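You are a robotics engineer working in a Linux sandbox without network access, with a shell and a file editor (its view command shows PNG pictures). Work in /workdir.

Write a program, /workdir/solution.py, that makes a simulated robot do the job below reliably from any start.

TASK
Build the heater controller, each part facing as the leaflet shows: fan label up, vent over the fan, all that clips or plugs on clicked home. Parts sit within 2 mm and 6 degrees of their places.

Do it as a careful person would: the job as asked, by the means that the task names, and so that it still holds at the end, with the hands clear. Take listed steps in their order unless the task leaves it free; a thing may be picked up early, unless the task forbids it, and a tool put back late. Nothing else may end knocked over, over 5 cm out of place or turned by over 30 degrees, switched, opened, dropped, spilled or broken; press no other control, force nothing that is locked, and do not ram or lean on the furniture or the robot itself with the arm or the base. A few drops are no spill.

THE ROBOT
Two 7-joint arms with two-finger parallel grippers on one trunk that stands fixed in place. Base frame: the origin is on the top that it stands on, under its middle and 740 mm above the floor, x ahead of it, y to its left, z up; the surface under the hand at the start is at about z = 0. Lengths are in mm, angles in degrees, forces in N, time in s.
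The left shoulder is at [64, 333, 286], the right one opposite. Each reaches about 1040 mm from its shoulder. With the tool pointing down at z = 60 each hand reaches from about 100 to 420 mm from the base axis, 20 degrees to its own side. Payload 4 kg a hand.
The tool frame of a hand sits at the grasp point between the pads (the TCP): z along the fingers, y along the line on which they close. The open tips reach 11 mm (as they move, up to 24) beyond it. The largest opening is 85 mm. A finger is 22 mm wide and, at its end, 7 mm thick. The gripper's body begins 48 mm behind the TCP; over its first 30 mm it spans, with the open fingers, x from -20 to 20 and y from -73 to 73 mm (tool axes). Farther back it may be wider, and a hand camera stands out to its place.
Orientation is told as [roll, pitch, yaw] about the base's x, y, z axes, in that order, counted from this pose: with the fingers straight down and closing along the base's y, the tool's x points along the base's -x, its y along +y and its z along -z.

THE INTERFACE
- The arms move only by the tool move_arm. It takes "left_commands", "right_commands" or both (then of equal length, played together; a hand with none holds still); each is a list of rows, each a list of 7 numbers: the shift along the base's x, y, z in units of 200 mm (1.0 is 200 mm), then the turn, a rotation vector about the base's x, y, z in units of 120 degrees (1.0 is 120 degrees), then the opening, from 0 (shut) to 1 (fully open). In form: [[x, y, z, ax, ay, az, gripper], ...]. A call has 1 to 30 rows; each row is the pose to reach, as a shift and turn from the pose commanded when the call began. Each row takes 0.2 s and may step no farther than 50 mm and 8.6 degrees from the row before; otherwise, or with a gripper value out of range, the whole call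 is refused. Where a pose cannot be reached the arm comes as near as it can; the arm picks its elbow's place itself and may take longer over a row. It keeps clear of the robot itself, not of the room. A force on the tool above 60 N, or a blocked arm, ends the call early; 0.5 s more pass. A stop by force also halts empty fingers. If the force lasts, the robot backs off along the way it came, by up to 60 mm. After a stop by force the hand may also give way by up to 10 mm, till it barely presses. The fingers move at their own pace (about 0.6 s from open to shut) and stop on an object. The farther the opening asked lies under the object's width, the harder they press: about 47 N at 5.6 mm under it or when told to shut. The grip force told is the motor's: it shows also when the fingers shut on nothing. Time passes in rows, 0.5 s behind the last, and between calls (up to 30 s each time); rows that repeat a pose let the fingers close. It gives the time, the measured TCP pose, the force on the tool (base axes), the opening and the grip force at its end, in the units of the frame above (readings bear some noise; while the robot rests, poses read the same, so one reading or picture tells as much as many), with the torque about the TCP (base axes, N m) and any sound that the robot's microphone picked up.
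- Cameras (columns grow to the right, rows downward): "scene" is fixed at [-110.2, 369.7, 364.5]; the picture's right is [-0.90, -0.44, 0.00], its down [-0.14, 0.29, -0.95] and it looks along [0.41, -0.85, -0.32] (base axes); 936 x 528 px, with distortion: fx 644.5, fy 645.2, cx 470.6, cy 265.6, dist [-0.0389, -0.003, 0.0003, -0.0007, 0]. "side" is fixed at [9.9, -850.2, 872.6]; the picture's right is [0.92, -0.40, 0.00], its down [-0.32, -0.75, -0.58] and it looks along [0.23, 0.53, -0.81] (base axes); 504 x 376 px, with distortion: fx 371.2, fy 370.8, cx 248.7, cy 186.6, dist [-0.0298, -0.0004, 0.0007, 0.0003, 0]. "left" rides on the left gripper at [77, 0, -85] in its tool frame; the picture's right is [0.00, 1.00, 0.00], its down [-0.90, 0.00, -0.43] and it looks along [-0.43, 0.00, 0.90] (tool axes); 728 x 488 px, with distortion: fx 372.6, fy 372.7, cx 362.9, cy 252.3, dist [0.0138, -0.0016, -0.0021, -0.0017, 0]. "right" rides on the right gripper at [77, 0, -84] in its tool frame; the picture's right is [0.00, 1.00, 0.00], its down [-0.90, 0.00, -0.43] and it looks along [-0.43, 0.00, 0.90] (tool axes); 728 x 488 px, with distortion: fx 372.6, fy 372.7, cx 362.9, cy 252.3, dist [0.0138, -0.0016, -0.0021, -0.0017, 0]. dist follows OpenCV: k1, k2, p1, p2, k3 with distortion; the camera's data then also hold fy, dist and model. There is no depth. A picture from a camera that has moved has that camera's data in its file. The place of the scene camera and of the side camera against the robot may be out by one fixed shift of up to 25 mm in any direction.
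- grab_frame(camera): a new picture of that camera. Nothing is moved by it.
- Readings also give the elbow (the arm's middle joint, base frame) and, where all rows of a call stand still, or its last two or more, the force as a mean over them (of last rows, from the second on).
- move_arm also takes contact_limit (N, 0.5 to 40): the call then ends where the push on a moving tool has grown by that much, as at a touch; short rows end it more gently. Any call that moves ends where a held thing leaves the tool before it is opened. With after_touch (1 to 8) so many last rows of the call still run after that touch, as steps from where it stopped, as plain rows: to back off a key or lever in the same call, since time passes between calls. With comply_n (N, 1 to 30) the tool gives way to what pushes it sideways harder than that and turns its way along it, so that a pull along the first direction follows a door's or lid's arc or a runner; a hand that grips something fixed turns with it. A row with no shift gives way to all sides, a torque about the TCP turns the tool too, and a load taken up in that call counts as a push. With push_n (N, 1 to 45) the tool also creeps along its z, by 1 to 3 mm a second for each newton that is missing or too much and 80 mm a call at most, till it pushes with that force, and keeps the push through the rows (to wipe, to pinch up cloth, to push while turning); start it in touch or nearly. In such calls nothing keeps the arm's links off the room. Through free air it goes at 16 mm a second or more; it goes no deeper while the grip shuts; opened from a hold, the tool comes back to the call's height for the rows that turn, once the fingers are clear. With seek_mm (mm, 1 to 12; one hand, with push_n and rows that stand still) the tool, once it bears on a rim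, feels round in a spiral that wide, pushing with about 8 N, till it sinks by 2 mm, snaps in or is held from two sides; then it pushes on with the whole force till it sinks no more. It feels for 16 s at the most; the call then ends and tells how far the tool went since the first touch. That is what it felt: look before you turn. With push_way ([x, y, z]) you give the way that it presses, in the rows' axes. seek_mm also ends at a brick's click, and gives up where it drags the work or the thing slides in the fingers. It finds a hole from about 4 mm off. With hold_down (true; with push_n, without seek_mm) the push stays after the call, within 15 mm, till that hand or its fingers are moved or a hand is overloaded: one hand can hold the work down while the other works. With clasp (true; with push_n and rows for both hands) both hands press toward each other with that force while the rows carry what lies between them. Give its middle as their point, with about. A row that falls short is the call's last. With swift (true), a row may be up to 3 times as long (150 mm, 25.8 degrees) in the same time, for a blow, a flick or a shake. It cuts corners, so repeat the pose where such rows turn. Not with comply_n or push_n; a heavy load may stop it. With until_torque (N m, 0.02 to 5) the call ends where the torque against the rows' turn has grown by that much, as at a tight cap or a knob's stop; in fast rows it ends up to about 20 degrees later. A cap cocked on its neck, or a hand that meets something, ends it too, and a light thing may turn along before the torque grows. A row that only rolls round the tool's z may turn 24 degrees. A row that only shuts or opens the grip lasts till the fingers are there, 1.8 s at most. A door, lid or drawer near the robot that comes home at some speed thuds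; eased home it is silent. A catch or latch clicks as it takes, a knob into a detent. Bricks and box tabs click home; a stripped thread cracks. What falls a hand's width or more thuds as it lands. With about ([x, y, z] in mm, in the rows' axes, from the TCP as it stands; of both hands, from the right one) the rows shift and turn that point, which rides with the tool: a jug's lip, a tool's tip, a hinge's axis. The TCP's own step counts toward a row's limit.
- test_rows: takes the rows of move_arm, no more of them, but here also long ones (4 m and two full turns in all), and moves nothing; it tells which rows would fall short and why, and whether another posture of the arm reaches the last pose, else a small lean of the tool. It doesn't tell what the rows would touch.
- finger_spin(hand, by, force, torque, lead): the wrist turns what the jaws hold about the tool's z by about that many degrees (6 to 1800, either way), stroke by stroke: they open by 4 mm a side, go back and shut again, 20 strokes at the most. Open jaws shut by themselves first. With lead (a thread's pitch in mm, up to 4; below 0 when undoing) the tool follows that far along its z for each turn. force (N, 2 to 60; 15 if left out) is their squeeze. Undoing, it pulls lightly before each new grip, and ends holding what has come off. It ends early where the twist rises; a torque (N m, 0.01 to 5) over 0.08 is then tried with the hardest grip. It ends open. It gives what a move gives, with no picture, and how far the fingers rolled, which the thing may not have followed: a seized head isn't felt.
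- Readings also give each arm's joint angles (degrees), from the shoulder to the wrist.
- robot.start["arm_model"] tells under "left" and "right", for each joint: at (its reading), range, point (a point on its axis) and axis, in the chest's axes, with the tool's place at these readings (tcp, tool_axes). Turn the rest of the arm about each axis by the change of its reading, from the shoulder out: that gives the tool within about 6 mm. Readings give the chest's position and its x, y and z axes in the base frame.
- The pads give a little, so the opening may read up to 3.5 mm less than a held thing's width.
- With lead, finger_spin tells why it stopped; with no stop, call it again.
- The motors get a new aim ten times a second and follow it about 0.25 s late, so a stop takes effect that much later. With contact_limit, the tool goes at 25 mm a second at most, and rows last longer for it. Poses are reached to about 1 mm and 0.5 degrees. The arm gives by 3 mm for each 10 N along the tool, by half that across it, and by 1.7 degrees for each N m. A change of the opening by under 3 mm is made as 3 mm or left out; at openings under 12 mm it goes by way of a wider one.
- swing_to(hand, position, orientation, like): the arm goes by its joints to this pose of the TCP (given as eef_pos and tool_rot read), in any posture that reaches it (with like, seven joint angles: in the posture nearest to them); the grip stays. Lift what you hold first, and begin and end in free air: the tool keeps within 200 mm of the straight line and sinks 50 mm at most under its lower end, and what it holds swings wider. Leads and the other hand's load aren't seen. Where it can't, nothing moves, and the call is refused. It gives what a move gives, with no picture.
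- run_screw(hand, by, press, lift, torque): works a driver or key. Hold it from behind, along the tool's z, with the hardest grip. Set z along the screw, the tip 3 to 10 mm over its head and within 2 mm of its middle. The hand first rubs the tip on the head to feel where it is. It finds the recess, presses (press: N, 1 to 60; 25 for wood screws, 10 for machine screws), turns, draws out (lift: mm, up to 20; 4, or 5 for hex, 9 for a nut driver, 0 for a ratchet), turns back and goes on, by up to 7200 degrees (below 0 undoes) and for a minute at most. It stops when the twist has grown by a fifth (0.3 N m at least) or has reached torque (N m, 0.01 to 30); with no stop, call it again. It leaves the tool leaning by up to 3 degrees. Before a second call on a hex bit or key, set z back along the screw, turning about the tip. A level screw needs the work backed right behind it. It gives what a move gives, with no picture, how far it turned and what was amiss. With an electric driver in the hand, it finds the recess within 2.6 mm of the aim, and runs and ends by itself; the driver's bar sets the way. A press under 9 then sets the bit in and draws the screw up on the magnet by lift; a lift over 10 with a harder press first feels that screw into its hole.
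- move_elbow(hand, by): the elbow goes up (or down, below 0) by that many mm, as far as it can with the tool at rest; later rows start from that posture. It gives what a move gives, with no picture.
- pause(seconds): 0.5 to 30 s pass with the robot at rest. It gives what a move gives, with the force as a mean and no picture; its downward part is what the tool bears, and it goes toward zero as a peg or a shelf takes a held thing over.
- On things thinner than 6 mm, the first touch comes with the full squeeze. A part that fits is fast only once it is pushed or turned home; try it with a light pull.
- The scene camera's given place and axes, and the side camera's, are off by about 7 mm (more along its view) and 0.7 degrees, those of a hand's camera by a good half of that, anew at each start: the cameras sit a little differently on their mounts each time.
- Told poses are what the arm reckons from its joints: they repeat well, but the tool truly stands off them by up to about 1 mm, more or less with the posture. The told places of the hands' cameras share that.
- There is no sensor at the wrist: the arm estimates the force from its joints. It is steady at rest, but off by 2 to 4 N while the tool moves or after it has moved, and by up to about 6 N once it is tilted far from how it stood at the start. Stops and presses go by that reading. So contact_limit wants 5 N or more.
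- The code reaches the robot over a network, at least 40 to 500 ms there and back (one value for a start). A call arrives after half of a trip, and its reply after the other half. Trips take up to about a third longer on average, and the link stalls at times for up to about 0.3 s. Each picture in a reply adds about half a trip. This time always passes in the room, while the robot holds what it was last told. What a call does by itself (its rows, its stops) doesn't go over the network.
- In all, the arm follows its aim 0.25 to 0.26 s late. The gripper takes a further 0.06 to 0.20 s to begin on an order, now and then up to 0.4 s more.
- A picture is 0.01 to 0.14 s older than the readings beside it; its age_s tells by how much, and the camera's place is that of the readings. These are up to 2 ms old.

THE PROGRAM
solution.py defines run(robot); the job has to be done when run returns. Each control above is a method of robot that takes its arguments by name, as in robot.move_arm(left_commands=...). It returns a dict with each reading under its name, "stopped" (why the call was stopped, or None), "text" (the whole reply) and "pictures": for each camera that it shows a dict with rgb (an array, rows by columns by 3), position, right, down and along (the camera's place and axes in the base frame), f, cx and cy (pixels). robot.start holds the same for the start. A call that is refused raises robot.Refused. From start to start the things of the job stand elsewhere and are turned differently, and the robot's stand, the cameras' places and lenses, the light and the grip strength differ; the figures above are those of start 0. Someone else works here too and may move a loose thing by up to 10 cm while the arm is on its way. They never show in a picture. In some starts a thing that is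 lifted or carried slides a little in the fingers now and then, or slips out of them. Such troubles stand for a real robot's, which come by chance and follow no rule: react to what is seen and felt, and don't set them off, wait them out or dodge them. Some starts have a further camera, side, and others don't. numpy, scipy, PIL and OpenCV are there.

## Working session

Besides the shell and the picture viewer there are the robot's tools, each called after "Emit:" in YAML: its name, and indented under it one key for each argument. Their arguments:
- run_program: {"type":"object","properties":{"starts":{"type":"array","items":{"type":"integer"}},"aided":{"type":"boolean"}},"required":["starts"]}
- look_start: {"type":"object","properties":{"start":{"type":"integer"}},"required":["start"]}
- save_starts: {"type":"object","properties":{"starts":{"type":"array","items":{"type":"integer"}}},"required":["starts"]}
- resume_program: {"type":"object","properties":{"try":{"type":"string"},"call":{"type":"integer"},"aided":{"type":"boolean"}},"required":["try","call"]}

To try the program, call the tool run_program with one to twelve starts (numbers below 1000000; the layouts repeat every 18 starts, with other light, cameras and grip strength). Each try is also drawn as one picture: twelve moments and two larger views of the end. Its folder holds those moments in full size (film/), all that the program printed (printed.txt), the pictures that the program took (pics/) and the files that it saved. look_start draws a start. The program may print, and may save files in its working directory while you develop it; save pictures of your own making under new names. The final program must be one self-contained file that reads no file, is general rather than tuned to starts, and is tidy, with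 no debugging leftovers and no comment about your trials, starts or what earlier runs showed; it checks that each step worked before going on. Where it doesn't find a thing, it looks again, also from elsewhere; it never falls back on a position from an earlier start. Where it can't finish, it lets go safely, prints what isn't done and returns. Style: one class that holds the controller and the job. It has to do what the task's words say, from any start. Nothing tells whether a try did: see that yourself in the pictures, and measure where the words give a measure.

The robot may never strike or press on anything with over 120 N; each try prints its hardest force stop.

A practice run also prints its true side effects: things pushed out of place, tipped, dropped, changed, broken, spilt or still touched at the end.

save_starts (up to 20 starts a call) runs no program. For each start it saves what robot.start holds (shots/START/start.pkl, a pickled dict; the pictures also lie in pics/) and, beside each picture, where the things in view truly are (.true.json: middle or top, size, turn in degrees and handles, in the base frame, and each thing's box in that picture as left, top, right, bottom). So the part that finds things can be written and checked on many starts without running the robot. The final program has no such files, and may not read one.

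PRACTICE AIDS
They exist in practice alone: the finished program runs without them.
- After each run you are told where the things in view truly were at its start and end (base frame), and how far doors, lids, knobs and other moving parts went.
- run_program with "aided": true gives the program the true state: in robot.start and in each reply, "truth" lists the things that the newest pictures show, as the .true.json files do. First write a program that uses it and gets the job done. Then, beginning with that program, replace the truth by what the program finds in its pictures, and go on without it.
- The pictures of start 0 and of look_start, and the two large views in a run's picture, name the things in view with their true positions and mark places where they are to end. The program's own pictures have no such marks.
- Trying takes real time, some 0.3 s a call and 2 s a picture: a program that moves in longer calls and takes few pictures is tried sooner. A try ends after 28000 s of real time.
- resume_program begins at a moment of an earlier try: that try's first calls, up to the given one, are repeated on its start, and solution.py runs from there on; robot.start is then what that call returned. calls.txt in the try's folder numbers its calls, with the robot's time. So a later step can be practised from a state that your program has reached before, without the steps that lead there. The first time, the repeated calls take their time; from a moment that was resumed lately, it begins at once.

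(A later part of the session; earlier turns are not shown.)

```bash
cd /workdir && ls dev && wc -l dev/p_*.py
```

```text
ba.py
build.py
dry.py
e1.py
e2.py
e3.py
e4.py
e5.py
e6.py
fit1.py
fit2.py
geo.py
hand.py
mont.py
off.py
p_find.py
p_hand.py
p_head.py
p_job.py
p_parts.py
p_vision.py
shapefit.py
sum.py
t.py
tail.py
x1.py
x2.py
x3.py
xlib.py
  257 dev/p_find.py
  266 dev/p_hand.py
   53 dev/p_head.py
  600 dev/p_job.py
   81 dev/p_parts.py
  281 dev/p_vision.py
 1538 total
```

```bash
cd /workdir && cat dev/p_head.py dev/p_parts.py
```

```text
from functools import lru_cache
from types import SimpleNamespace

import cv2
import numpy as np
from scipy.spatial.transform import Rotation

# Materials: the colour of a face that looks up and of one that does not, with the bench balanced.
MATERIALS = {
    'bench': ((120, 150, 125), (120, 150, 125)),
    'unknown': ((0, 0, 0), (0, 0, 0)),
    'grey': ((160, 161, 160), (56, 57, 57)),
    'black': ((55, 55, 55), (24, 28, 24)),
    'hole': ((35, 25, 20), (25, 20, 16)),
    'finger': ((130, 130, 120), (130, 130, 120)),
    'white': ((235, 232, 220), (86, 90, 76)),
    'metal': ((205, 202, 195), (92, 88, 78)),
    'orange': ((222, 124, 62), (80, 40, 14)),
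    'yellow': ((231, 200, 62), (80, 70, 19)),
    'red': ((209, 67, 58), (68, 26, 20)),
    'blue': ((76, 120, 193), (31, 50, 72)),
    'purple': ((140, 105, 178), (38, 29, 54)),
    'lime': ((125, 222, 128), (38, 88, 43)),
    'laminate': ((60, 146, 79), (20, 55, 28)),
    'lcd': ((145, 154, 128), (145, 154, 128)),
    'copper': ((217, 143, 77), (217, 143, 77)),
}
MATERIAL = {name: k for k, name in enumerate(MATERIALS)}
UNKNOWN = MATERIAL['unknown']
COLOURS = np.array([top for top, _ in MATERIALS.values()], float)
FEATURES = np.array([[0.2, 0.7, 0.3], [0.2, -0.7, 0.3], [0.2, 0.0, -0.6]], np.float32)
PALETTE = np.array([c for top, side in MATERIALS.values() for c in (side, top)], float)
SHADES = PALETTE @ FEATURES
CUBE = np.array([[x, y, z] for x in (-1, 1) for y in (-1, 1) for z in (-1, 1)])
RING = np.array([[np.cos(a), np.sin(a), z] for a in np.arange(16) * np.pi / 8 for z in (-1, 1)])
LATTICE = np.stack(np.meshgrid(*[[-0.4, -0.13, 0.13, 0.4]] * 3), -1).reshape(-1, 3)
MOUNT_SPREAD = np.array([8, 8, 8, 2, 2, 2])
ON_BENCH = np.eye(6)[[0, 1, 5]]


def box(material, width, depth, z0, z1, x=0.0, y=0.0):
    return [[x, y, (z0 + z1) / 2, width / 2, depth / 2, (z1 - z0) / 2, 0, MATERIAL[material]]]


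def rod(material, diameter, z0, z1, x=0.0, y=0.0):
    return [[x, y, (z0 + z1) / 2, diameter / 2, diameter / 2, (z1 - z0) / 2, 1, MATERIAL[material]]]


def fence(material, width, depth, wall, z0, z1, x=0.0, y=0.0):
    return [solid for s in (1, -1) for solid in
            box(material, width, wall, z0, z1, x, y + s * (depth - wall) / 2)
            + box(material, wall, depth, z0, z1, x + s * (width - wall) / 2, y)]



def kind(solids, host, seats, turns, grips, tip, entry, floor=0.0, centre=(0, 0), snaps=True):
    """A part. Its seats are told in its host's frame; turns is how many turns about its z look alike.
    grips maps the directions in which the fingers may close to its width; they meet it at centre,
    their tips at height tip and above floor. entry is how far above a seat it first touches."""
    return SimpleNamespace(solids=np.array(solids, float), host=host, seats=seats, count=len(seats) or 1, turns=turns,
                           grips=grips, point=np.array([*centre, tip], float), entry=entry, floor=floor, snaps=snaps)


def all_round(width):
    return dict.fromkeys(range(0, 360, 15), width)


def two_ways(along_x, along_y):
    return {0: along_x, 90: along_y, 180: along_x, 270: along_y}


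def one_way(along_y):
    return {90: along_y, 270: along_y}


ROUND = 360
PINS = [(x, y) for x in (-73, 17) for y in (21, -21)]
HOLES = [(x + 28, y) for x, y in PINS]
SHAFTS = [(-62, -30), (62, -30)]
# The parts in the leaflet's order. The base's x points to the fan, its y away from the front.
KINDS = {
    'base': kind(
        box('grey', 187, 119, 0, 5) + fence('grey', 180.3, 112.1, 3.2, 5, 12)
        + fence('grey', 47, 47, 3.2, 5, 11.3, 59, 26) + fence('grey', 26.9, 40.9, 3.2, 5, 11.3, 47, -30)
        + fence('grey', 20, 30.7, 3.2, 5, 11.3, 75, -30)
        + [solid for x, y in PINS for solid in rod('grey', 4.9, 5, 24, x, y)],
        None, [], 1, {}, tip=0, entry=0),
    'spacer': kind(
        rod('orange', 12, 0, 10) + rod('hole', 5.3, -0.05, 10.05),
        'base', [(x, y, 5) for x, y in PINS], ROUND, all_round(12), tip=3.5, entry=18.5, snaps=False),
    'board': kind(
        box('laminate', 104, 56, 0, 2)
        + fence('black', 17.2, 21.1, 2.4, 2, 8.7, -29) + fence('black', 17.2, 21.1, 2.4, 2, 8.7, -9)
        + fence('black', 19.3, 33.1, 2.4, 2, 8.7, 12) + fence('lime', 14.2, 25.2, 2.4, 2, 8.7, 30.6)
        + [solid for x, y in HOLES for solid in rod('hole', 5.7, -0.05, 2.05, x, y)],
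        'base', [(-28, 0, 15)], 1, one_way(33.1), tip=3.5, entry=8.5, floor=2, centre=(11, 0), snaps=False),
    'clip': kind(
        rod('yellow', 13, 0, 11.5) + rod('hole', 5, -0.05, 0),
        'base', [(x, y, 17) for x, y in PINS], ROUND, all_round(13), tip=4, entry=6.5),
    'relay': kind(
        box('black', 12, 16, 0, 7) + box('blue', 16, 19, 7, 22),
        'board', [(-29, 0, 2), (-9, 0, 2)], 2, two_ways(16, 19), tip=13, entry=7, floor=11.6),
    'radio': kind(
        box('black', 14, 28, 0, 7.5) + box('red', 18, 34, 7.5, 9.1) + box('metal', 16, 18, 9.1, 17, 0, -5)
        + box('copper', 14, 9, 9.1, 9.2, 0, 11),
        'board', [(12, 0, 2)], 1, one_way(18), tip=10.5, entry=7, floor=9.1, centre=(0, -5)),
    'plug': kind(
        box('black', 9, 20, 0, 7) + box('lime', 12, 22, 7, 20),
        'board', [(30.6, 0, 2)], 2, two_ways(12, 22), tip=13, entry=7, floor=11.6),
    'fan': kind(
        box('black', 40, 40, 0, 20) + rod('white', 15.6, 20, 20.1),
        'base', [(59, 26, 5)], 4, two_ways(40, 40), tip=9.5, entry=7, floor=7),
    'sensor': kind(
        box('white', 13, 24, 0, 24)
        + [box('hole', 13.1, 3.2, z, z + 2, 0, y)[0] for y in (-7.5, -2.5, 2.5, 7.5) for z in (10, 14, 18)],
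        'base', [(75, -30, 5)], 2, two_ways(13, 24), tip=11, entry=7, floor=7),
    'power': kind(
        box('purple', 20, 34, 0, 21) + box('white', 13, 28, 21, 21.1),
        'base', [(47, -30, 5)], 2, two_ways(20, 34), tip=10, entry=7, floor=7),
    'hood': kind(
        box('black', 187, 119, 0, 42) + fence('black', 56.4, 34.5, 3, 42, 50)
        + fence('white', 46.3, 42.3, 1.7, 42, 42.1, 61, 26)
        + [solid for x, y in SHAFTS for solid in rod('metal', 10, 42, 44, x, y) + rod('metal', 5.7, 44, 52, x, y)],
        'base', [(0, 0, 5)], 1, two_ways(56.4, 34.5), tip=43.5, entry=7, floor=42),
    'display': kind(
        box('white', 50, 28, 0, 19) + box('lcd', 44, 22, 19, 19.1) + box('black', 44, 8, 19, 19.12, 0, -7),
        'hood', [(0, 0, 42)], 1, two_ways(50, 28), tip=10.5, entry=8, floor=8),
    'knob': kind(
        rod('red', 20, 0, 14) + rod('hole', 6, -0.05, 0),
        'hood', [(x, y, 44) for x, y in SHAFTS], ROUND, all_round(20), tip=4, entry=8),
}
# The board is handed over on a block, and the relays and the plug on their sides.
BOARD_REST = np.array(box('unknown', 100, 52, -13, 0))
LYING = ('relay', 'plug')
```

```bash
cd /workdir && cat dev/p_job.py
```

```text
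# ---------------------------------------------------------------- the job

HANDS = ('left', 'right')
SEAT_TILTS = (0, 6, -6, 12, -12, 18, -18, 25, -25, 32, -32)
PICK_TILTS = SEAT_TILTS + (39, -39, 45, -45, 51, 57)
CRAMPED = (np.inf, 3.0, 1.2, 0.3, 0.0)
LOOK_HEIGHT, HOVER = 45.0, 38.0
WITH_HEIGHT = np.eye(6)[[0, 1, 2, 5]]
# Where to aim, along and across the fingers, when a part does not go in at once.
PROBES = [(0, 0), (0.9, 0), (-0.9, 0), (0, 0.9), (0, -0.9), (1.8, 0), (-1.8, 0)]
# Forces: a part rests in its seat; it is stuck on the rim; the fingers still hold it; the firmest press.
SEATED, STUCK, HELD, FIRM = 9.0, 16.0, 26.0, 49.0


class Builder:
    """Builds the heater controller. A step that goes wrong raises RuntimeError."""

    def __init__(self, robot):
        self.robot, self.state = robot, robot.start
        self.grip = dict.fromkeys(HANDS, 85.0)
        self.mount = {hand: inverse(self.tool(hand)) @ told_camera(robot.start['pictures'][hand]) for hand in HANDS}
        self.white = dict.fromkeys(HANDS)
        self.parked = set()
        self.things, self.fixtures = [], [(POSTS, np.eye(4))]
        self.last_seen, self.failed = {}, []
        self.ground = self.on_bench = self.held = None

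    # ---- moving

    def tool(self, hand):
        R = Rotation.from_euler('xyz', self.state[hand + '_tool_rot'], degrees=True).as_matrix()
        return pose(R, self.state[hand + '_eef_pos']) @ DOWN

    def force(self, hand):
        return np.array(self.state[hand + '_force'], float)

    def rows(self, hand, poses):
        start, rows, last = self.tool(hand), [], np.zeros(3)
        for P in poses:
            vector = rotation_vector(P @ inverse(start))
            other_way = vector * (1 - 360 / max(np.linalg.norm(vector), 1e-9))
            last = min((vector, other_way), key=lambda v, last=last: np.linalg.norm(v - last))
            rows.append([*((P[:3, 3] - start[:3, 3]) / 200).tolist(), *(last / 120).tolist(), self.grip[hand] / 85])
        return {hand + '_commands': rows}

    def play(self, hand, poses, **options):
        """Move through poses; tells whether nothing stopped the arm."""
        self.parked.discard(hand)
        for first in range(0, len(poses), 20):
            self.state = self.robot.move_arm(**self.rows(hand, poses[first:first + 20]), **options)
            if self.state['stopped']:
                return False
        return True

    def follow(self, hand, poses, **options):
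        """Move through poses that have to be reached."""
        for _ in range(2):
            if not self.play(hand, poses, **options):
                raise RuntimeError(f'the {hand} arm was stopped: {self.state["stopped"]}')
            distance, angle = apart(self.tool(hand), poses[-1])
            if distance < 3 and angle < 2:
                return
            if distance > 20 or angle > 7:
                break
            poses = poses[-1:] * 2
        raise RuntimeError(f'the {hand} arm fell short')

    def glide(self, hand, goal, exact=False, **options):
        """Move straight to a pose; if exact, take out what error is left."""
        self.follow(hand, line(self.tool(hand), goal) + [goal] * 2 * exact, **options)
        for _ in range(3 * exact):
            if np.linalg.norm((self.tool(hand) - goal)[:2, 3]) > 0.35 or apart(self.tool(hand), goal)[1] > 0.3:
                self.follow(hand, [goal] * 3)

    def set_grip(self, hand, opening):
        self.grip[hand] = float(np.clip(opening, 0, 85))
        self.play(hand, [self.tool(hand)] * 3)

    def can_follow(self, hand, poses):
        picks = np.unique(np.linspace(0, len(poses) - 1, 30).round().astype(int))
        try:
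            reply = self.robot.test_rows(**self.rows(hand, [poses[k] for k in picks]))
        except self.robot.Refused:
            return False
        return hand + ' hand would fall short' not in reply

    def scene(self, *without):
        """The known things that stand somewhere, as models with their poses."""
        return [(t.kind.solids, t.T) for t in self.things if not any(t is other for other in without)]

    def maps(self, *without):
        return terrain(self.ground, self.scene(*without) + self.fixtures)

    def way_to(self, hand, goal, opening=0.0):
        points = hand_points(round(max(self.state[hand + '_finger_gap'], opening)))
        if self.held and self.held.hand == hand:
            points = np.r_[points, apply(self.held.T, part_points(self.held.name))]
        return route(hand, self.tool(hand), goal, points, self.maps())

    def raise_elbow(self, hand):
        """Bring an elbow that has drifted aside back over the line from the shoulder to the wrist."""
        aside = turn('z', heading(wrist_of(hand, self.tool(hand))[0]))[:3, 1]
        if abs(aside @ (self.state[hand + '_elbow'] - SHOULDERS[hand])) > 80:
            self.state = self.robot.move_elbow(hand=hand, by=150)

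    def try_travel(self, hand, goal, opening=None):
        """Go to a pose over whatever stands in the way, if the arm can; tells whether it did."""
        poses = self.way_to(hand, goal, opening or 0)
        if not poses or not self.can_follow(hand, poses):
            return False
        if opening is not None:
            self.grip[hand] = opening
        self.follow(hand, poses)
        self.raise_elbow(hand)
        return True

    def travel(self, hand, goal, opening=None):
        if not self.try_travel(hand, goal, opening):
            raise RuntimeError(f'there is no free way for the {hand} hand')

    def park(self, hand):
        """Take an arm as far out of the other's way as the room allows."""
        roll = np.clip(wrist_of(hand, self.tool(hand))[1], -90, 90)
        for azimuth in () if hand in self.parked else (90, 65, 40, 15, -10, -25, -40, -55):
            azimuth *= 1 if hand == 'left' else -1
            if any(self.try_travel(hand, stance(round_shoulder(hand, radius, azimuth, z), azimuth + 180 + roll))
                   for radius, z in ((380, 260), (320, 200))):
                break
        self.parked.add(hand)

    def push(self, hand, goal, entry, force):
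        """Feel the way down to a pose, press till a snap or a force, and take the load off again.
        Gives the height that is left, whether it snapped, and whether it is stuck on the rim."""
        start, rest = self.tool(hand)[:3, 3], self.force(hand)
        asked, load, height = np.zeros(3), np.zeros(3), start[2] - goal[2, 3]
        touch, snapped, stuck = -np.inf, False, False
        while not snapped and height > -4 and load[2] < (STUCK if stuck else force) and asked[2] > -entry - 70:
            free = load[2] < 3 and 2 < height < entry - 2.5
            step = np.append(0.1 * load[:2] * (np.hypot(*load[:2]) > 3), -min(height + 1, 8) if free else -2.2)
            if not self.play(hand, [shift(*step) @ self.tool(hand)]):
                raise RuntimeError(f'the {hand} arm was stopped: {self.state["stopped"]}')
            asked += step
            load, height = self.force(hand) - rest, self.tool(hand)[2, 3] - goal[2, 3]
            touch = max(touch, height) if load[2] > 2.5 else -np.inf
            snapped = any(sound in str(self.state.get('heard')) for sound in ('snap', 'click'))
            stuck = not snapped and height > entry - 1.8 > 0 and touch - height < 1.2
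            self.trace('step', height, load, self.state.get('heard'))
        lag = asked - (self.tool(hand)[:3, 3] - start)
        self.play(hand, line(self.tool(hand), shift(*-lag) @ self.tool(hand), 6))
        self.trace('pushed', hand, goal, rest)
        return height, snapped, stuck

    # ---- seeing

    def look(self, hand):
        self.state = self.robot.pause(seconds=0.5)
        picture = self.robot.grab_frame(camera=hand)['pictures'][hand]
        view = make_view(picture, self.tool(hand) @ self.mount[hand], self.white[hand])
        view.hand, view.tool, view.gap = hand, self.tool(hand), self.state[hand + '_finger_gap']
        view.blind = self.fixtures + [(finger_solids(view.gap), view.tool)]
        if self.held:
            view.blind.append((self.held.kind.solids, self.tool(self.held.hand) @ self.held.T))
        self.white[hand] = view.white
        return view

    def survey(self):
        """Look all round with both hands, find the parts, and learn the cameras and the ground."""
        views = []
        for hand in HANDS:
            start = self.tool(hand)
            out = start[:3, 3] - SHOULDERS[hand]
            self.glide(hand, pose(start[:3, :3], round_shoulder(hand, np.clip(np.hypot(*out[:2]), 370, 430), heading(out), 370)))
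        for hand in HANDS:
            start = self.tool(hand)
            side = np.copysign(1, self.state[hand + '_joint angles'][6] * (1 if hand == 'right' else -1))
            for roll in (135, 45, -45, -135):
                self.glide(hand, stance(start[:3, 3], heading(wrist_of(hand, start)[0]) + 180 + side * roll))
                views.append(self.look(hand))
        found = sight_things(views, KINDS)
        self.things = [t for name, kind in KINDS.items()
                       for t in [t for t in found if t.name == name][:kind.count]]
        for hand in HANDS:
            self.mount[hand] = adjust(self.things, [v for v in views if v.hand == hand], self.mount[hand])
        self.ground, self.on_bench = foreign_heights(views, self.scene())

    def known(self, name):
        return [t for t in self.things if t.name == name]

    def loose(self, name):
        return [t for t in self.things if t.name == name and not t.seated]

    def seated(self, name=None):
        return [t for t in self.things if t.seated and name in (None, t.name)]

    def forget(self, thing):
        self.things = [t for t in self.things if t is not thing]
        self.last_seen[thing.name] = thing.T[:3, 3]

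    def assembly(self):
        """What is built so far, as one model in the frame of the controller's base."""
        frame = inverse(self.seated('base')[0].T)
        return np.concatenate([t.kind.solids + np.r_[(frame @ t.T)[:3, 3], np.zeros(5)] for t in self.seated()])

    def move_assembly(self, T):
        motion = T @ np.linalg.inv(self.seated('base')[0].T)
        for thing in self.seated():
            thing.T = motion @ thing.T

    def refit(self, thing, view):
        """Measure a loose part near where it is expected; tells whether it is there."""
        free = ON_BENCH[:2] if thing.kind.turns == ROUND and abs(thing.T[2, 2]) > 0.9 else ON_BENCH
        score, T = locate(view, thing.kind.solids, thing.T, self.scene(thing), free)
        self.trace('refit', thing.name, view, thing.kind.solids, thing.T, T, self.scene(thing), score)
        if score > 0.4:
            thing.T = T
        return score > 0.4

    def refit_assembly(self, view, host='base'):
        """Measure what is built, and then the host of the next part; tells whether it is there."""
        solids, base, others = self.assembly(), self.seated('base')[0], self.scene(*self.seated())
        score, T = locate(view, solids, base.T, others)
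        raised, _ = refine(view, solids, T, others, (2.5, 2), WITH_HEIGHT)
        self.trace('refit', 'assembly', view, solids, base.T, raised, others, score)
        if score < 0.4:
            return False
        self.move_assembly(raised if abs(raised[2, 3]) < 2 else T)
        for thing in self.seated(host) if host != 'base' else ():
            T, quality = refine(view, thing.kind.solids, thing.T, self.scene(thing), (2.5, 2))
            self.trace('refit', host, view, thing.kind.solids, thing.T, T, self.scene(thing), quality)
            if quality > 0.4 and apart(T, thing.T)[0] < 1.2:
                thing.T = T
        return True

    def is_foreign(self, point):
        i, j = cells(point)
        return self.ground[i, j] > 0 or not self.on_bench[i // 4, j // 4]

    def notice(self, view):
        """Take note of parts that lie where none was known; tells whether there are any."""
        names = [name for name, kind in KINDS.items() if len(self.seated(name)) < kind.count]
        found = [t for t in sight_things([view], names, self.scene(), True, self.is_foreign) if t.score > 0.5]
        self.things += found
        self.trace('noticed', found, view)
        return bool(found)

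    def look_at(self, point, height, used):
        """A picture of a place from above, with the hand turned unlike the used yaws; or None."""
        choices = []
        for hand in [self.held.hand] if self.held else HANDS:
            for yaw in range(0, 360, 20):
                for back in (0, 70, 140) if all(abs(wrap(yaw - other)) > 70 for other in used) else ():
                    P = stance((*point[:2], height), yaw) @ shift(back)
                    cost = (strain(hand, P) + back / 60 + 2 * (hand in self.parked)
                            + abs(wrist_of(hand, P)[1] - wrist_of(hand, self.tool(hand))[1]) / 200)
                    choices.append((cost, hand, yaw, P))
        maps = self.maps()
        choices = [c for c in choices if np.isfinite(c[0]) and room(maps, apply(c[3], hand_points(60)), 12) > 2]
        for _, hand, yaw, P in sorted(choices, key=lambda c: c[0])[:8]:
            self.park(HANDS[hand == 'left'])
            if self.try_travel(hand, P, None if self.held else 60.0):
                used.append(yaw)
                return self.look(hand)
        return None

    def views_round(self, point, height):
        """Pictures of a place from several sides, and then of the bench ever farther from it."""
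        spots = grid_points(4)[self.on_bench & (self.ground[2::4, 2::4] == 0)]
        spots = spots[np.min([np.linalg.norm((spots - s)[:, :2], axis=1) for s in SHOULDERS.values()], axis=0) < 750]
        spots = spots[np.linalg.norm(spots - point, axis=1).argsort()]
        for count in (3,) + (2,) * 14:
            used = []
            for _ in range(count):
                view = self.look_at(point, height, used)
                if view:
                    yield view
            spots = spots[np.linalg.norm((spots - point)[:, :2], axis=1) > 0.9 * height]
            if not len(spots):
                break
            point, height = spots[0], max(height, 240)

    def search(self, name):
        """Look for one more part of a kind, first where one was last."""
        kind, count = KINDS[name], len(self.known(name))
        start = self.last_seen.get(name, np.mean([t.T[:3, 3] for t in self.things], axis=0))
        for view in self.views_round(start, 150 + np.ptp(bounds(kind.solids), axis=0).max() / 2):
            self.notice(view)
            if len(self.known(name)) == count:
                found = sight_by_colour(view, name, self.scene())[:1]
                self.trace('noticed', found, view)
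                self.things += [t for t in found if t.score > (0.72 if self.is_foreign(t.T[:3, 3]) else 0.45)]
            for thing in self.known(name)[count:]:
                self.ground = cleared(self.ground, kind.solids, thing.T)
                return
        raise RuntimeError(f'no {name} is to be seen')
< truncated lines 297-310 >
...iddle, area, rests('base'), (), others)
                if score > 0.45:
                    self.move_assembly(T)
                    return
        raise RuntimeError('the base is not to be seen')

    def trace(self, *_):
        pass

    # ---- planning

    def options(self, kind, T, tilts, maps, caution=1.0):
        """The ways in which a hand can be on a part at T, cheapest first."""
        found = []
        for grasp in grasps(kind, T, tilts):
            strains = [strain(hand, grasp.P) for hand in HANDS]
            if np.isfinite(min(strains)):
                cost = (caution * CRAMPED[room(maps, apply(grasp.P, grasp_points(grasp.width)))]
                        + abs(grasp.tilt) / 40 + abs(grasp.offset) / 10)
                found += [SimpleNamespace(hand=hand, cost=cost + s, **vars(grasp))
                          for hand, s in zip(HANDS, strains) if np.isfinite(cost + s)]
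        return sorted(found, key=lambda o: o.cost)

    def seat_pose(self, thing, seat):
        return self.seated(thing.kind.host)[0].T @ shift(*seat)

    def plans(self, thing, seat):
        """Ways to take a part to its seat, or to a free spot from where it can go there."""
        kind, maps = thing.kind, self.maps(thing)
        ends = self.options(kind, self.seat_pose(thing, seat), SEAT_TILTS, maps, 0.35)
        if not ends:
            return []
        plans = []
        for take in self.options(kind, thing.T, PICK_TILTS, maps):
            cost = take.cost + 0.5 * (take.hand in self.parked)
            if thing.T[2, 2] > 0.9:
                for end in ends:
                    spin = end.direction - take.direction
                    if ((end.hand, end.tilt, end.offset) == (take.hand, take.tilt, take.offset)
                            and spin * kind.turns % 360 == 0):
                        turning = abs(wrist_of(end.hand, end.P)[1] - wrist_of(take.hand, take.P)[1]) / 400
                        plans.append(SimpleNamespace(
                            thing=thing, take=take, goal=end.P, spin=spin,
                            cost=cost + end.cost + abs(take.tilt) / 8 + turning + 0.8 * (thing.name in LYING and spin != 0)))
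            for roll, upright in rolls(take, thing.T):
                plans.append(SimpleNamespace(
                    thing=thing, take=take, goal=None, roll=roll, then=ends[0],
                    cost=cost + ends[0].cost + 5 * (2 - upright) + abs(take.tilt + roll - 6) / 40))
        return plans

    def free_spots(self, held, tilt, start, maps, then=None):
        """Tool poses that set a part down where there is room to take it again, best first."""
        solids, hand = held.kind.solids, held.hand
        points, heights = grid_points(4), maps[0][2::4, 2::4]
        size = np.linalg.norm(np.ptp(bounds(solids), axis=0)) / 2
        clear, wide = (4 * CELL * cv2.distanceTransform((self.on_bench & (heights < limit)).astype(np.uint8),
                                                        cv2.DIST_L2, 5) - size for limit in (1, 70))
        merit = np.minimum(clear, 55) / 8 + np.minimum(wide, 150) / 40
        for user, P in [(hand, start)] + ([(then.hand, then.P)] if then else []):
            reach = np.linalg.norm((points - SHOULDERS[user])[..., :2], axis=2)
            merit -= np.linalg.norm(points - P[:3, 3], axis=2) / 300 + np.maximum(np.abs(reach - 470) - 140, 0) / 8
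        merit[clear < 12 - 0.3 * size] = -np.inf
        found = [(np.inf, None)]
        for _ in range(10):
            spot = np.unravel_index(merit.argmax(), merit.shape)
            for yaw in range(0, 360, 20):
                P = stance((0, 0, 0), yaw, tilt)
                P = shift(*(points[spot] - middle_of(solids, P @ held.T))[:2]) @ touching_down(P, held)
                cost = (strain(hand, P) + CRAMPED[room(maps, apply(P, grasp_points(held.width)))] - merit[spot]
                        + abs(wrist_of(hand, P)[1] - wrist_of(hand, start)[1]) / 200)
                if cost >= found[-1][0] or room(maps, apply(shift(z=2) @ P @ held.T, part_points(held.name))) < 4:
                    continue
                if (P @ held.T)[2, 2] < 0.9:
                    cost += min((o.cost for o in self.options(held.kind, P @ held.T, (-39, 51), maps)
                                 if any(roll for roll, _ in rolls(o, P @ held.T))), default=np.inf)
                found = sorted(found + [(cost, P)], key=lambda f: f[0])[:8]
            merit[np.linalg.norm(points - points[spot], axis=2) < 40] = -np.inf
        return [P for cost, P in found if np.isfinite(cost)]

    def choose(self, things, seat):
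        """The cheapest plan for any of these parts that an arm can really carry out."""
        failed = list(self.failed)
        for plan in sorted((p for t in things for p in self.plans(t, seat)), key=lambda p: p.cost):
            thing, take, hand = plan.thing, plan.take, plan.take.hand
            plan.direct = plan.goal is not None
            ends = [take.P] + [plan.goal] * plan.direct
            if len(failed) > 30 or any(
                    (hand, len(ends)) == (other, len(tried)) and all(np.less(apart(A, B), 25).all() for A, B in zip(ends, tried))
                    for other, tried in failed):
                continue
            failed.append((hand, ends))
            maps = self.maps(thing)
            plan.held = SimpleNamespace(name=thing.name, kind=thing.kind, hand=hand, width=take.width,
                                        T=inverse(take.P) @ thing.T)
            if not plan.direct:
                plan.goal = next(iter(self.free_spots(plan.held, take.tilt + plan.roll, take.P, maps, plan.then)), None)
            if plan.goal is None:
                continue
            load = np.r_[hand_points(round(take.width)), apply(plan.held.T, part_points(thing.name))]
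            way = self.way_to(hand, shift(z=LOOK_HEIGHT) @ take.P, take.width + SPARE)
            carry = way and route(hand, shift(z=20) @ take.P, shift(z=HOVER) @ plan.goal, load, maps)
            if carry:
                self.park(HANDS[hand == 'left'])
                if self.can_follow(hand, way + [take.P] * 4 + carry + [plan.goal] * 4):
                    plan.ends = ends
                    return plan
        self.failed = []
        raise RuntimeError('no way to take it there')

    # ---- handling

    def pick(self, plan):
        """Look at the part from close by, and take it if all is as the plan has it."""
        thing, take, held, hand = plan.thing, plan.take, plan.held, plan.take.hand
        self.travel(hand, shift(z=LOOK_HEIGHT) @ take.P, take.width + SPARE)
        view = self.look(hand)
        there = self.refit(thing, view)
        if not there:
            self.forget(thing)
        P = thing.T @ inverse(held.T)
        if self.notice(view) or not there or np.greater(apart(P, take.P), 7).any():
            return False
        self.glide(hand, shift(z=25) @ P)
        self.glide(hand, P, exact=True, contact_limit=15)
        off = inverse(self.tool(hand)) @ P
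        held.T = twist(np.r_[off[:3, 3], rotation_vector(off)] * [1, 0, 1, 0, 1, 0]) @ held.T
        self.set_grip(hand, 0)
        if thing.name == 'board' and thing.T[2, 3] > 6 and len(self.fixtures) == 1:
            self.fixtures.append((BOARD_REST, thing.T))
        self.forget(thing)
        self.held = held
        if not self.is_gripped():
            raise RuntimeError('the fingers did not close on it')
        self.glide(hand, shift(z=20) @ P)
        return True

    def is_gripped(self):
        return -4.5 < self.state[self.held.hand + '_finger_gap'] - self.held.width < 1.5

    def check_hold(self, view):
        """See that the part is still as the fingers took it."""
        if not self.is_gripped():
            raise RuntimeError('it is no longer in the fingers')
        expected = view.tool @ self.held.T
        T, quality = fit_in_hand(view, self.held.kind.solids, expected, self.scene())
        slide = (T - expected)[:3, 3] @ view.tool[:3, 0]
        self.trace('held', view, T, quality, slide)
        if not -2.1 < slide < 1.2 or quality < 0.22:
            raise RuntimeError('it has slid in the fingers')

    def let_go(self, T, **notes):
        """Open the fingers from a part that stands at T, and rise."""
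        held, self.held = self.held, None
        self.things.append(SimpleNamespace(name=held.name, kind=held.kind, T=T, hand=held.hand,
                                           tool=inverse(T) @ self.tool(held.hand), **notes))
        self.set_grip(held.hand, held.width + SPARE - 2)
        self.glide(held.hand, shift(z=LOOK_HEIGHT) @ self.tool(held.hand))

    def set_down(self, goals):
        """Put the held part on the bench, at the first of these tool poses that the arm reaches."""
        held, solids = self.held, self.held.kind.solids
        goal = next((P for P in goals if self.try_travel(held.hand, shift(z=HOVER) @ P)), None)
        if goal is None:
            raise RuntimeError('there is no free spot for it')
        view = self.look(held.hand)
        self.trace('staged', view)
        if self.notice(view) or not self.is_gripped():
            raise RuntimeError('something lies near the free spot')
        self.glide(held.hand, shift(z=7) @ touching_down(goal, held))
        self.push(held.hand, touching_down(goal, held), 0, 5)
        T = self.tool(held.hand) @ held.T
        self.let_go(resting(solids, squared(T), *middle_of(solids, T)[:2]), seated=False)

    def insert(self, plan, seat):
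        held, hand, kind = self.held, self.held.hand, self.held.kind
        self.travel(hand, shift(z=HOVER) @ plan.goal)
        for along, across in PROBES:
            view = self.look(hand)
            self.check_hold(view)
            if held.name != 'hood':
                self.measure_assembly(view, kind.host)
            goal = self.seat_pose(held, seat) @ turn('z', plan.spin) @ inverse(held.T)
            goal = shift(*(turn('z', yaw_of(goal))[:2, :2] @ (along, across))) @ goal
            self.glide(hand, shift(z=kind.entry + 8) @ goal, contact_limit=15)
            self.glide(hand, shift(z=kind.entry + 2.5) @ goal, exact=True)
            self.trace('aim', hand, goal)
            height, snapped, stuck = self.push(hand, goal, kind.entry, HELD if kind.snaps else SEATED)
            if height < -3:
                raise RuntimeError('it has missed its seat')
            if not stuck and (kind.snaps or height < 3.5):
                return self.let_go(self.seat_pose(held, seat), seated=True, clicked=snapped)
            self.glide(hand, shift(z=kind.entry + 14) @ goal)
        raise RuntimeError('it does not go in')

    def press_home(self, thing):
        """Press on a part with the shut fingers till it snaps, or harder than any catch needs."""
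        hand, above = thing.hand, apply(thing.T, (0, 0, 100))
        top = above - (0, 0, cast(thing.kind.solids, thing.T, above, np.array([[0, 0, -1.0]]))[0][0])
        tilt = tilt_of(self.tool(hand))
        goal = stance(top, yaw_of(self.tool(hand)), tilt) @ shift(np.clip(2 * tilt, -8, 8), 0, -tip_reach(0))
        self.set_grip(hand, 0)
        self.glide(hand, shift(z=14) @ goal)
        self.glide(hand, shift(z=6) @ goal, exact=True)
        height, thing.clicked, _ = self.push(hand, goal, 8, FIRM)
        self.glide(hand, shift(z=35) @ goal)
        if not thing.clicked and abs(height) > 2:
            raise RuntimeError('it does not go home')

    def secure(self, thing):
        """See that a part that was put in sits in its seat, and press it home; tells whether it does."""
        above = shift(z=LOOK_HEIGHT) @ thing.T @ thing.tool
        if apart(self.tool(thing.hand), above)[0] > 5:
            self.park(HANDS[thing.hand == 'left'])
            self.travel(thing.hand, above, 40.0)
        view, solids = self.look(thing.hand), thing.kind.solids
        self.measure_assembly(view)
        T, quality = refine(view, solids, thing.T, self.scene(thing), (6, 3, 2),
                            ON_BENCH[:2] if thing.kind.turns == ROUND else ON_BENCH, True)
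        score = agreement(view, solids, T, self.scene(thing))
        self.trace('seated', thing, view, T, quality, score)
        if not thing.clicked and (score < 0.4 or np.greater(apart(T, thing.T), (4, 8)).any()):
            self.forget(thing)
            return False
        if thing.kind.snaps and not thing.clicked:
            self.press_home(thing)
        return True

    def recover(self):
        """After trouble: rise, and put down what is still held or note where it was lost."""
        held = self.held
        if held and not self.is_gripped():
            self.held, self.last_seen[held.name] = None, self.tool(held.hand)[:3, 3]
            self.set_grip(held.hand, max(self.state[held.hand + '_finger_gap'] + 4, held.width + 4))
        for hand in HANDS:
            if self.tool(hand)[2, 3] < 100:
                self.play(hand, line(self.tool(hand), shift(z=40) @ self.tool(hand)))
            self.raise_elbow(hand)
        if self.held:
            start = self.tool(held.hand)
            upright = squared(start @ held.T) @ inverse(held.T)
            self.set_down(self.free_spots(held, tilt_of(upright), start, self.maps()))

    def bring(self, name, seat):
        """Take a part to its seat, or one step nearer to that."""
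        if len(self.known(name)) < KINDS[name].count:
            self.search(name)
        plan = self.choose(self.loose(name), seat)
        hand = plan.take.hand
        self.trace('plan', plan)
        self.failed.append((hand, plan.ends))
        if name == 'hood' and plan.direct:
            # The hood will hide the base from the camera.
            self.travel(hand, shift(z=HOVER) @ plan.goal, 85.0)
            self.measure_assembly(self.look(hand))
        if not self.pick(plan):
            self.failed.pop()
        elif plan.direct:
            self.insert(plan, seat)
        else:
            self.set_down([plan.goal])

    def fit(self, name, seat):
        count, trouble, self.failed = len(self.seated(name)), None, []
        for _ in range(16):
            try:
                if trouble:
                    self.recover()
                    trouble = None
                if len(self.seated(name)) == count:
                    self.bring(name, seat)
                if len(self.seated(name)) > count and self.secure(self.seated(name)[-1]):
                    return
            except (RuntimeError, self.robot.Refused) as error:
                trouble = error
                self.trace('TROUBLE', error)
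        raise RuntimeError(f'the {name}: {trouble or "it keeps getting away"}')

    def build(self):
        self.survey()
        if not self.known('base'):
            self.search('base')
        self.known('base')[0].seated = True
        for name, kind in KINDS.items():
            for seat in kind.seats:
                self.fit(name, seat)
        for hand in HANDS:
            self.park(hand)


def run(robot):
    Builder(robot).build()
```

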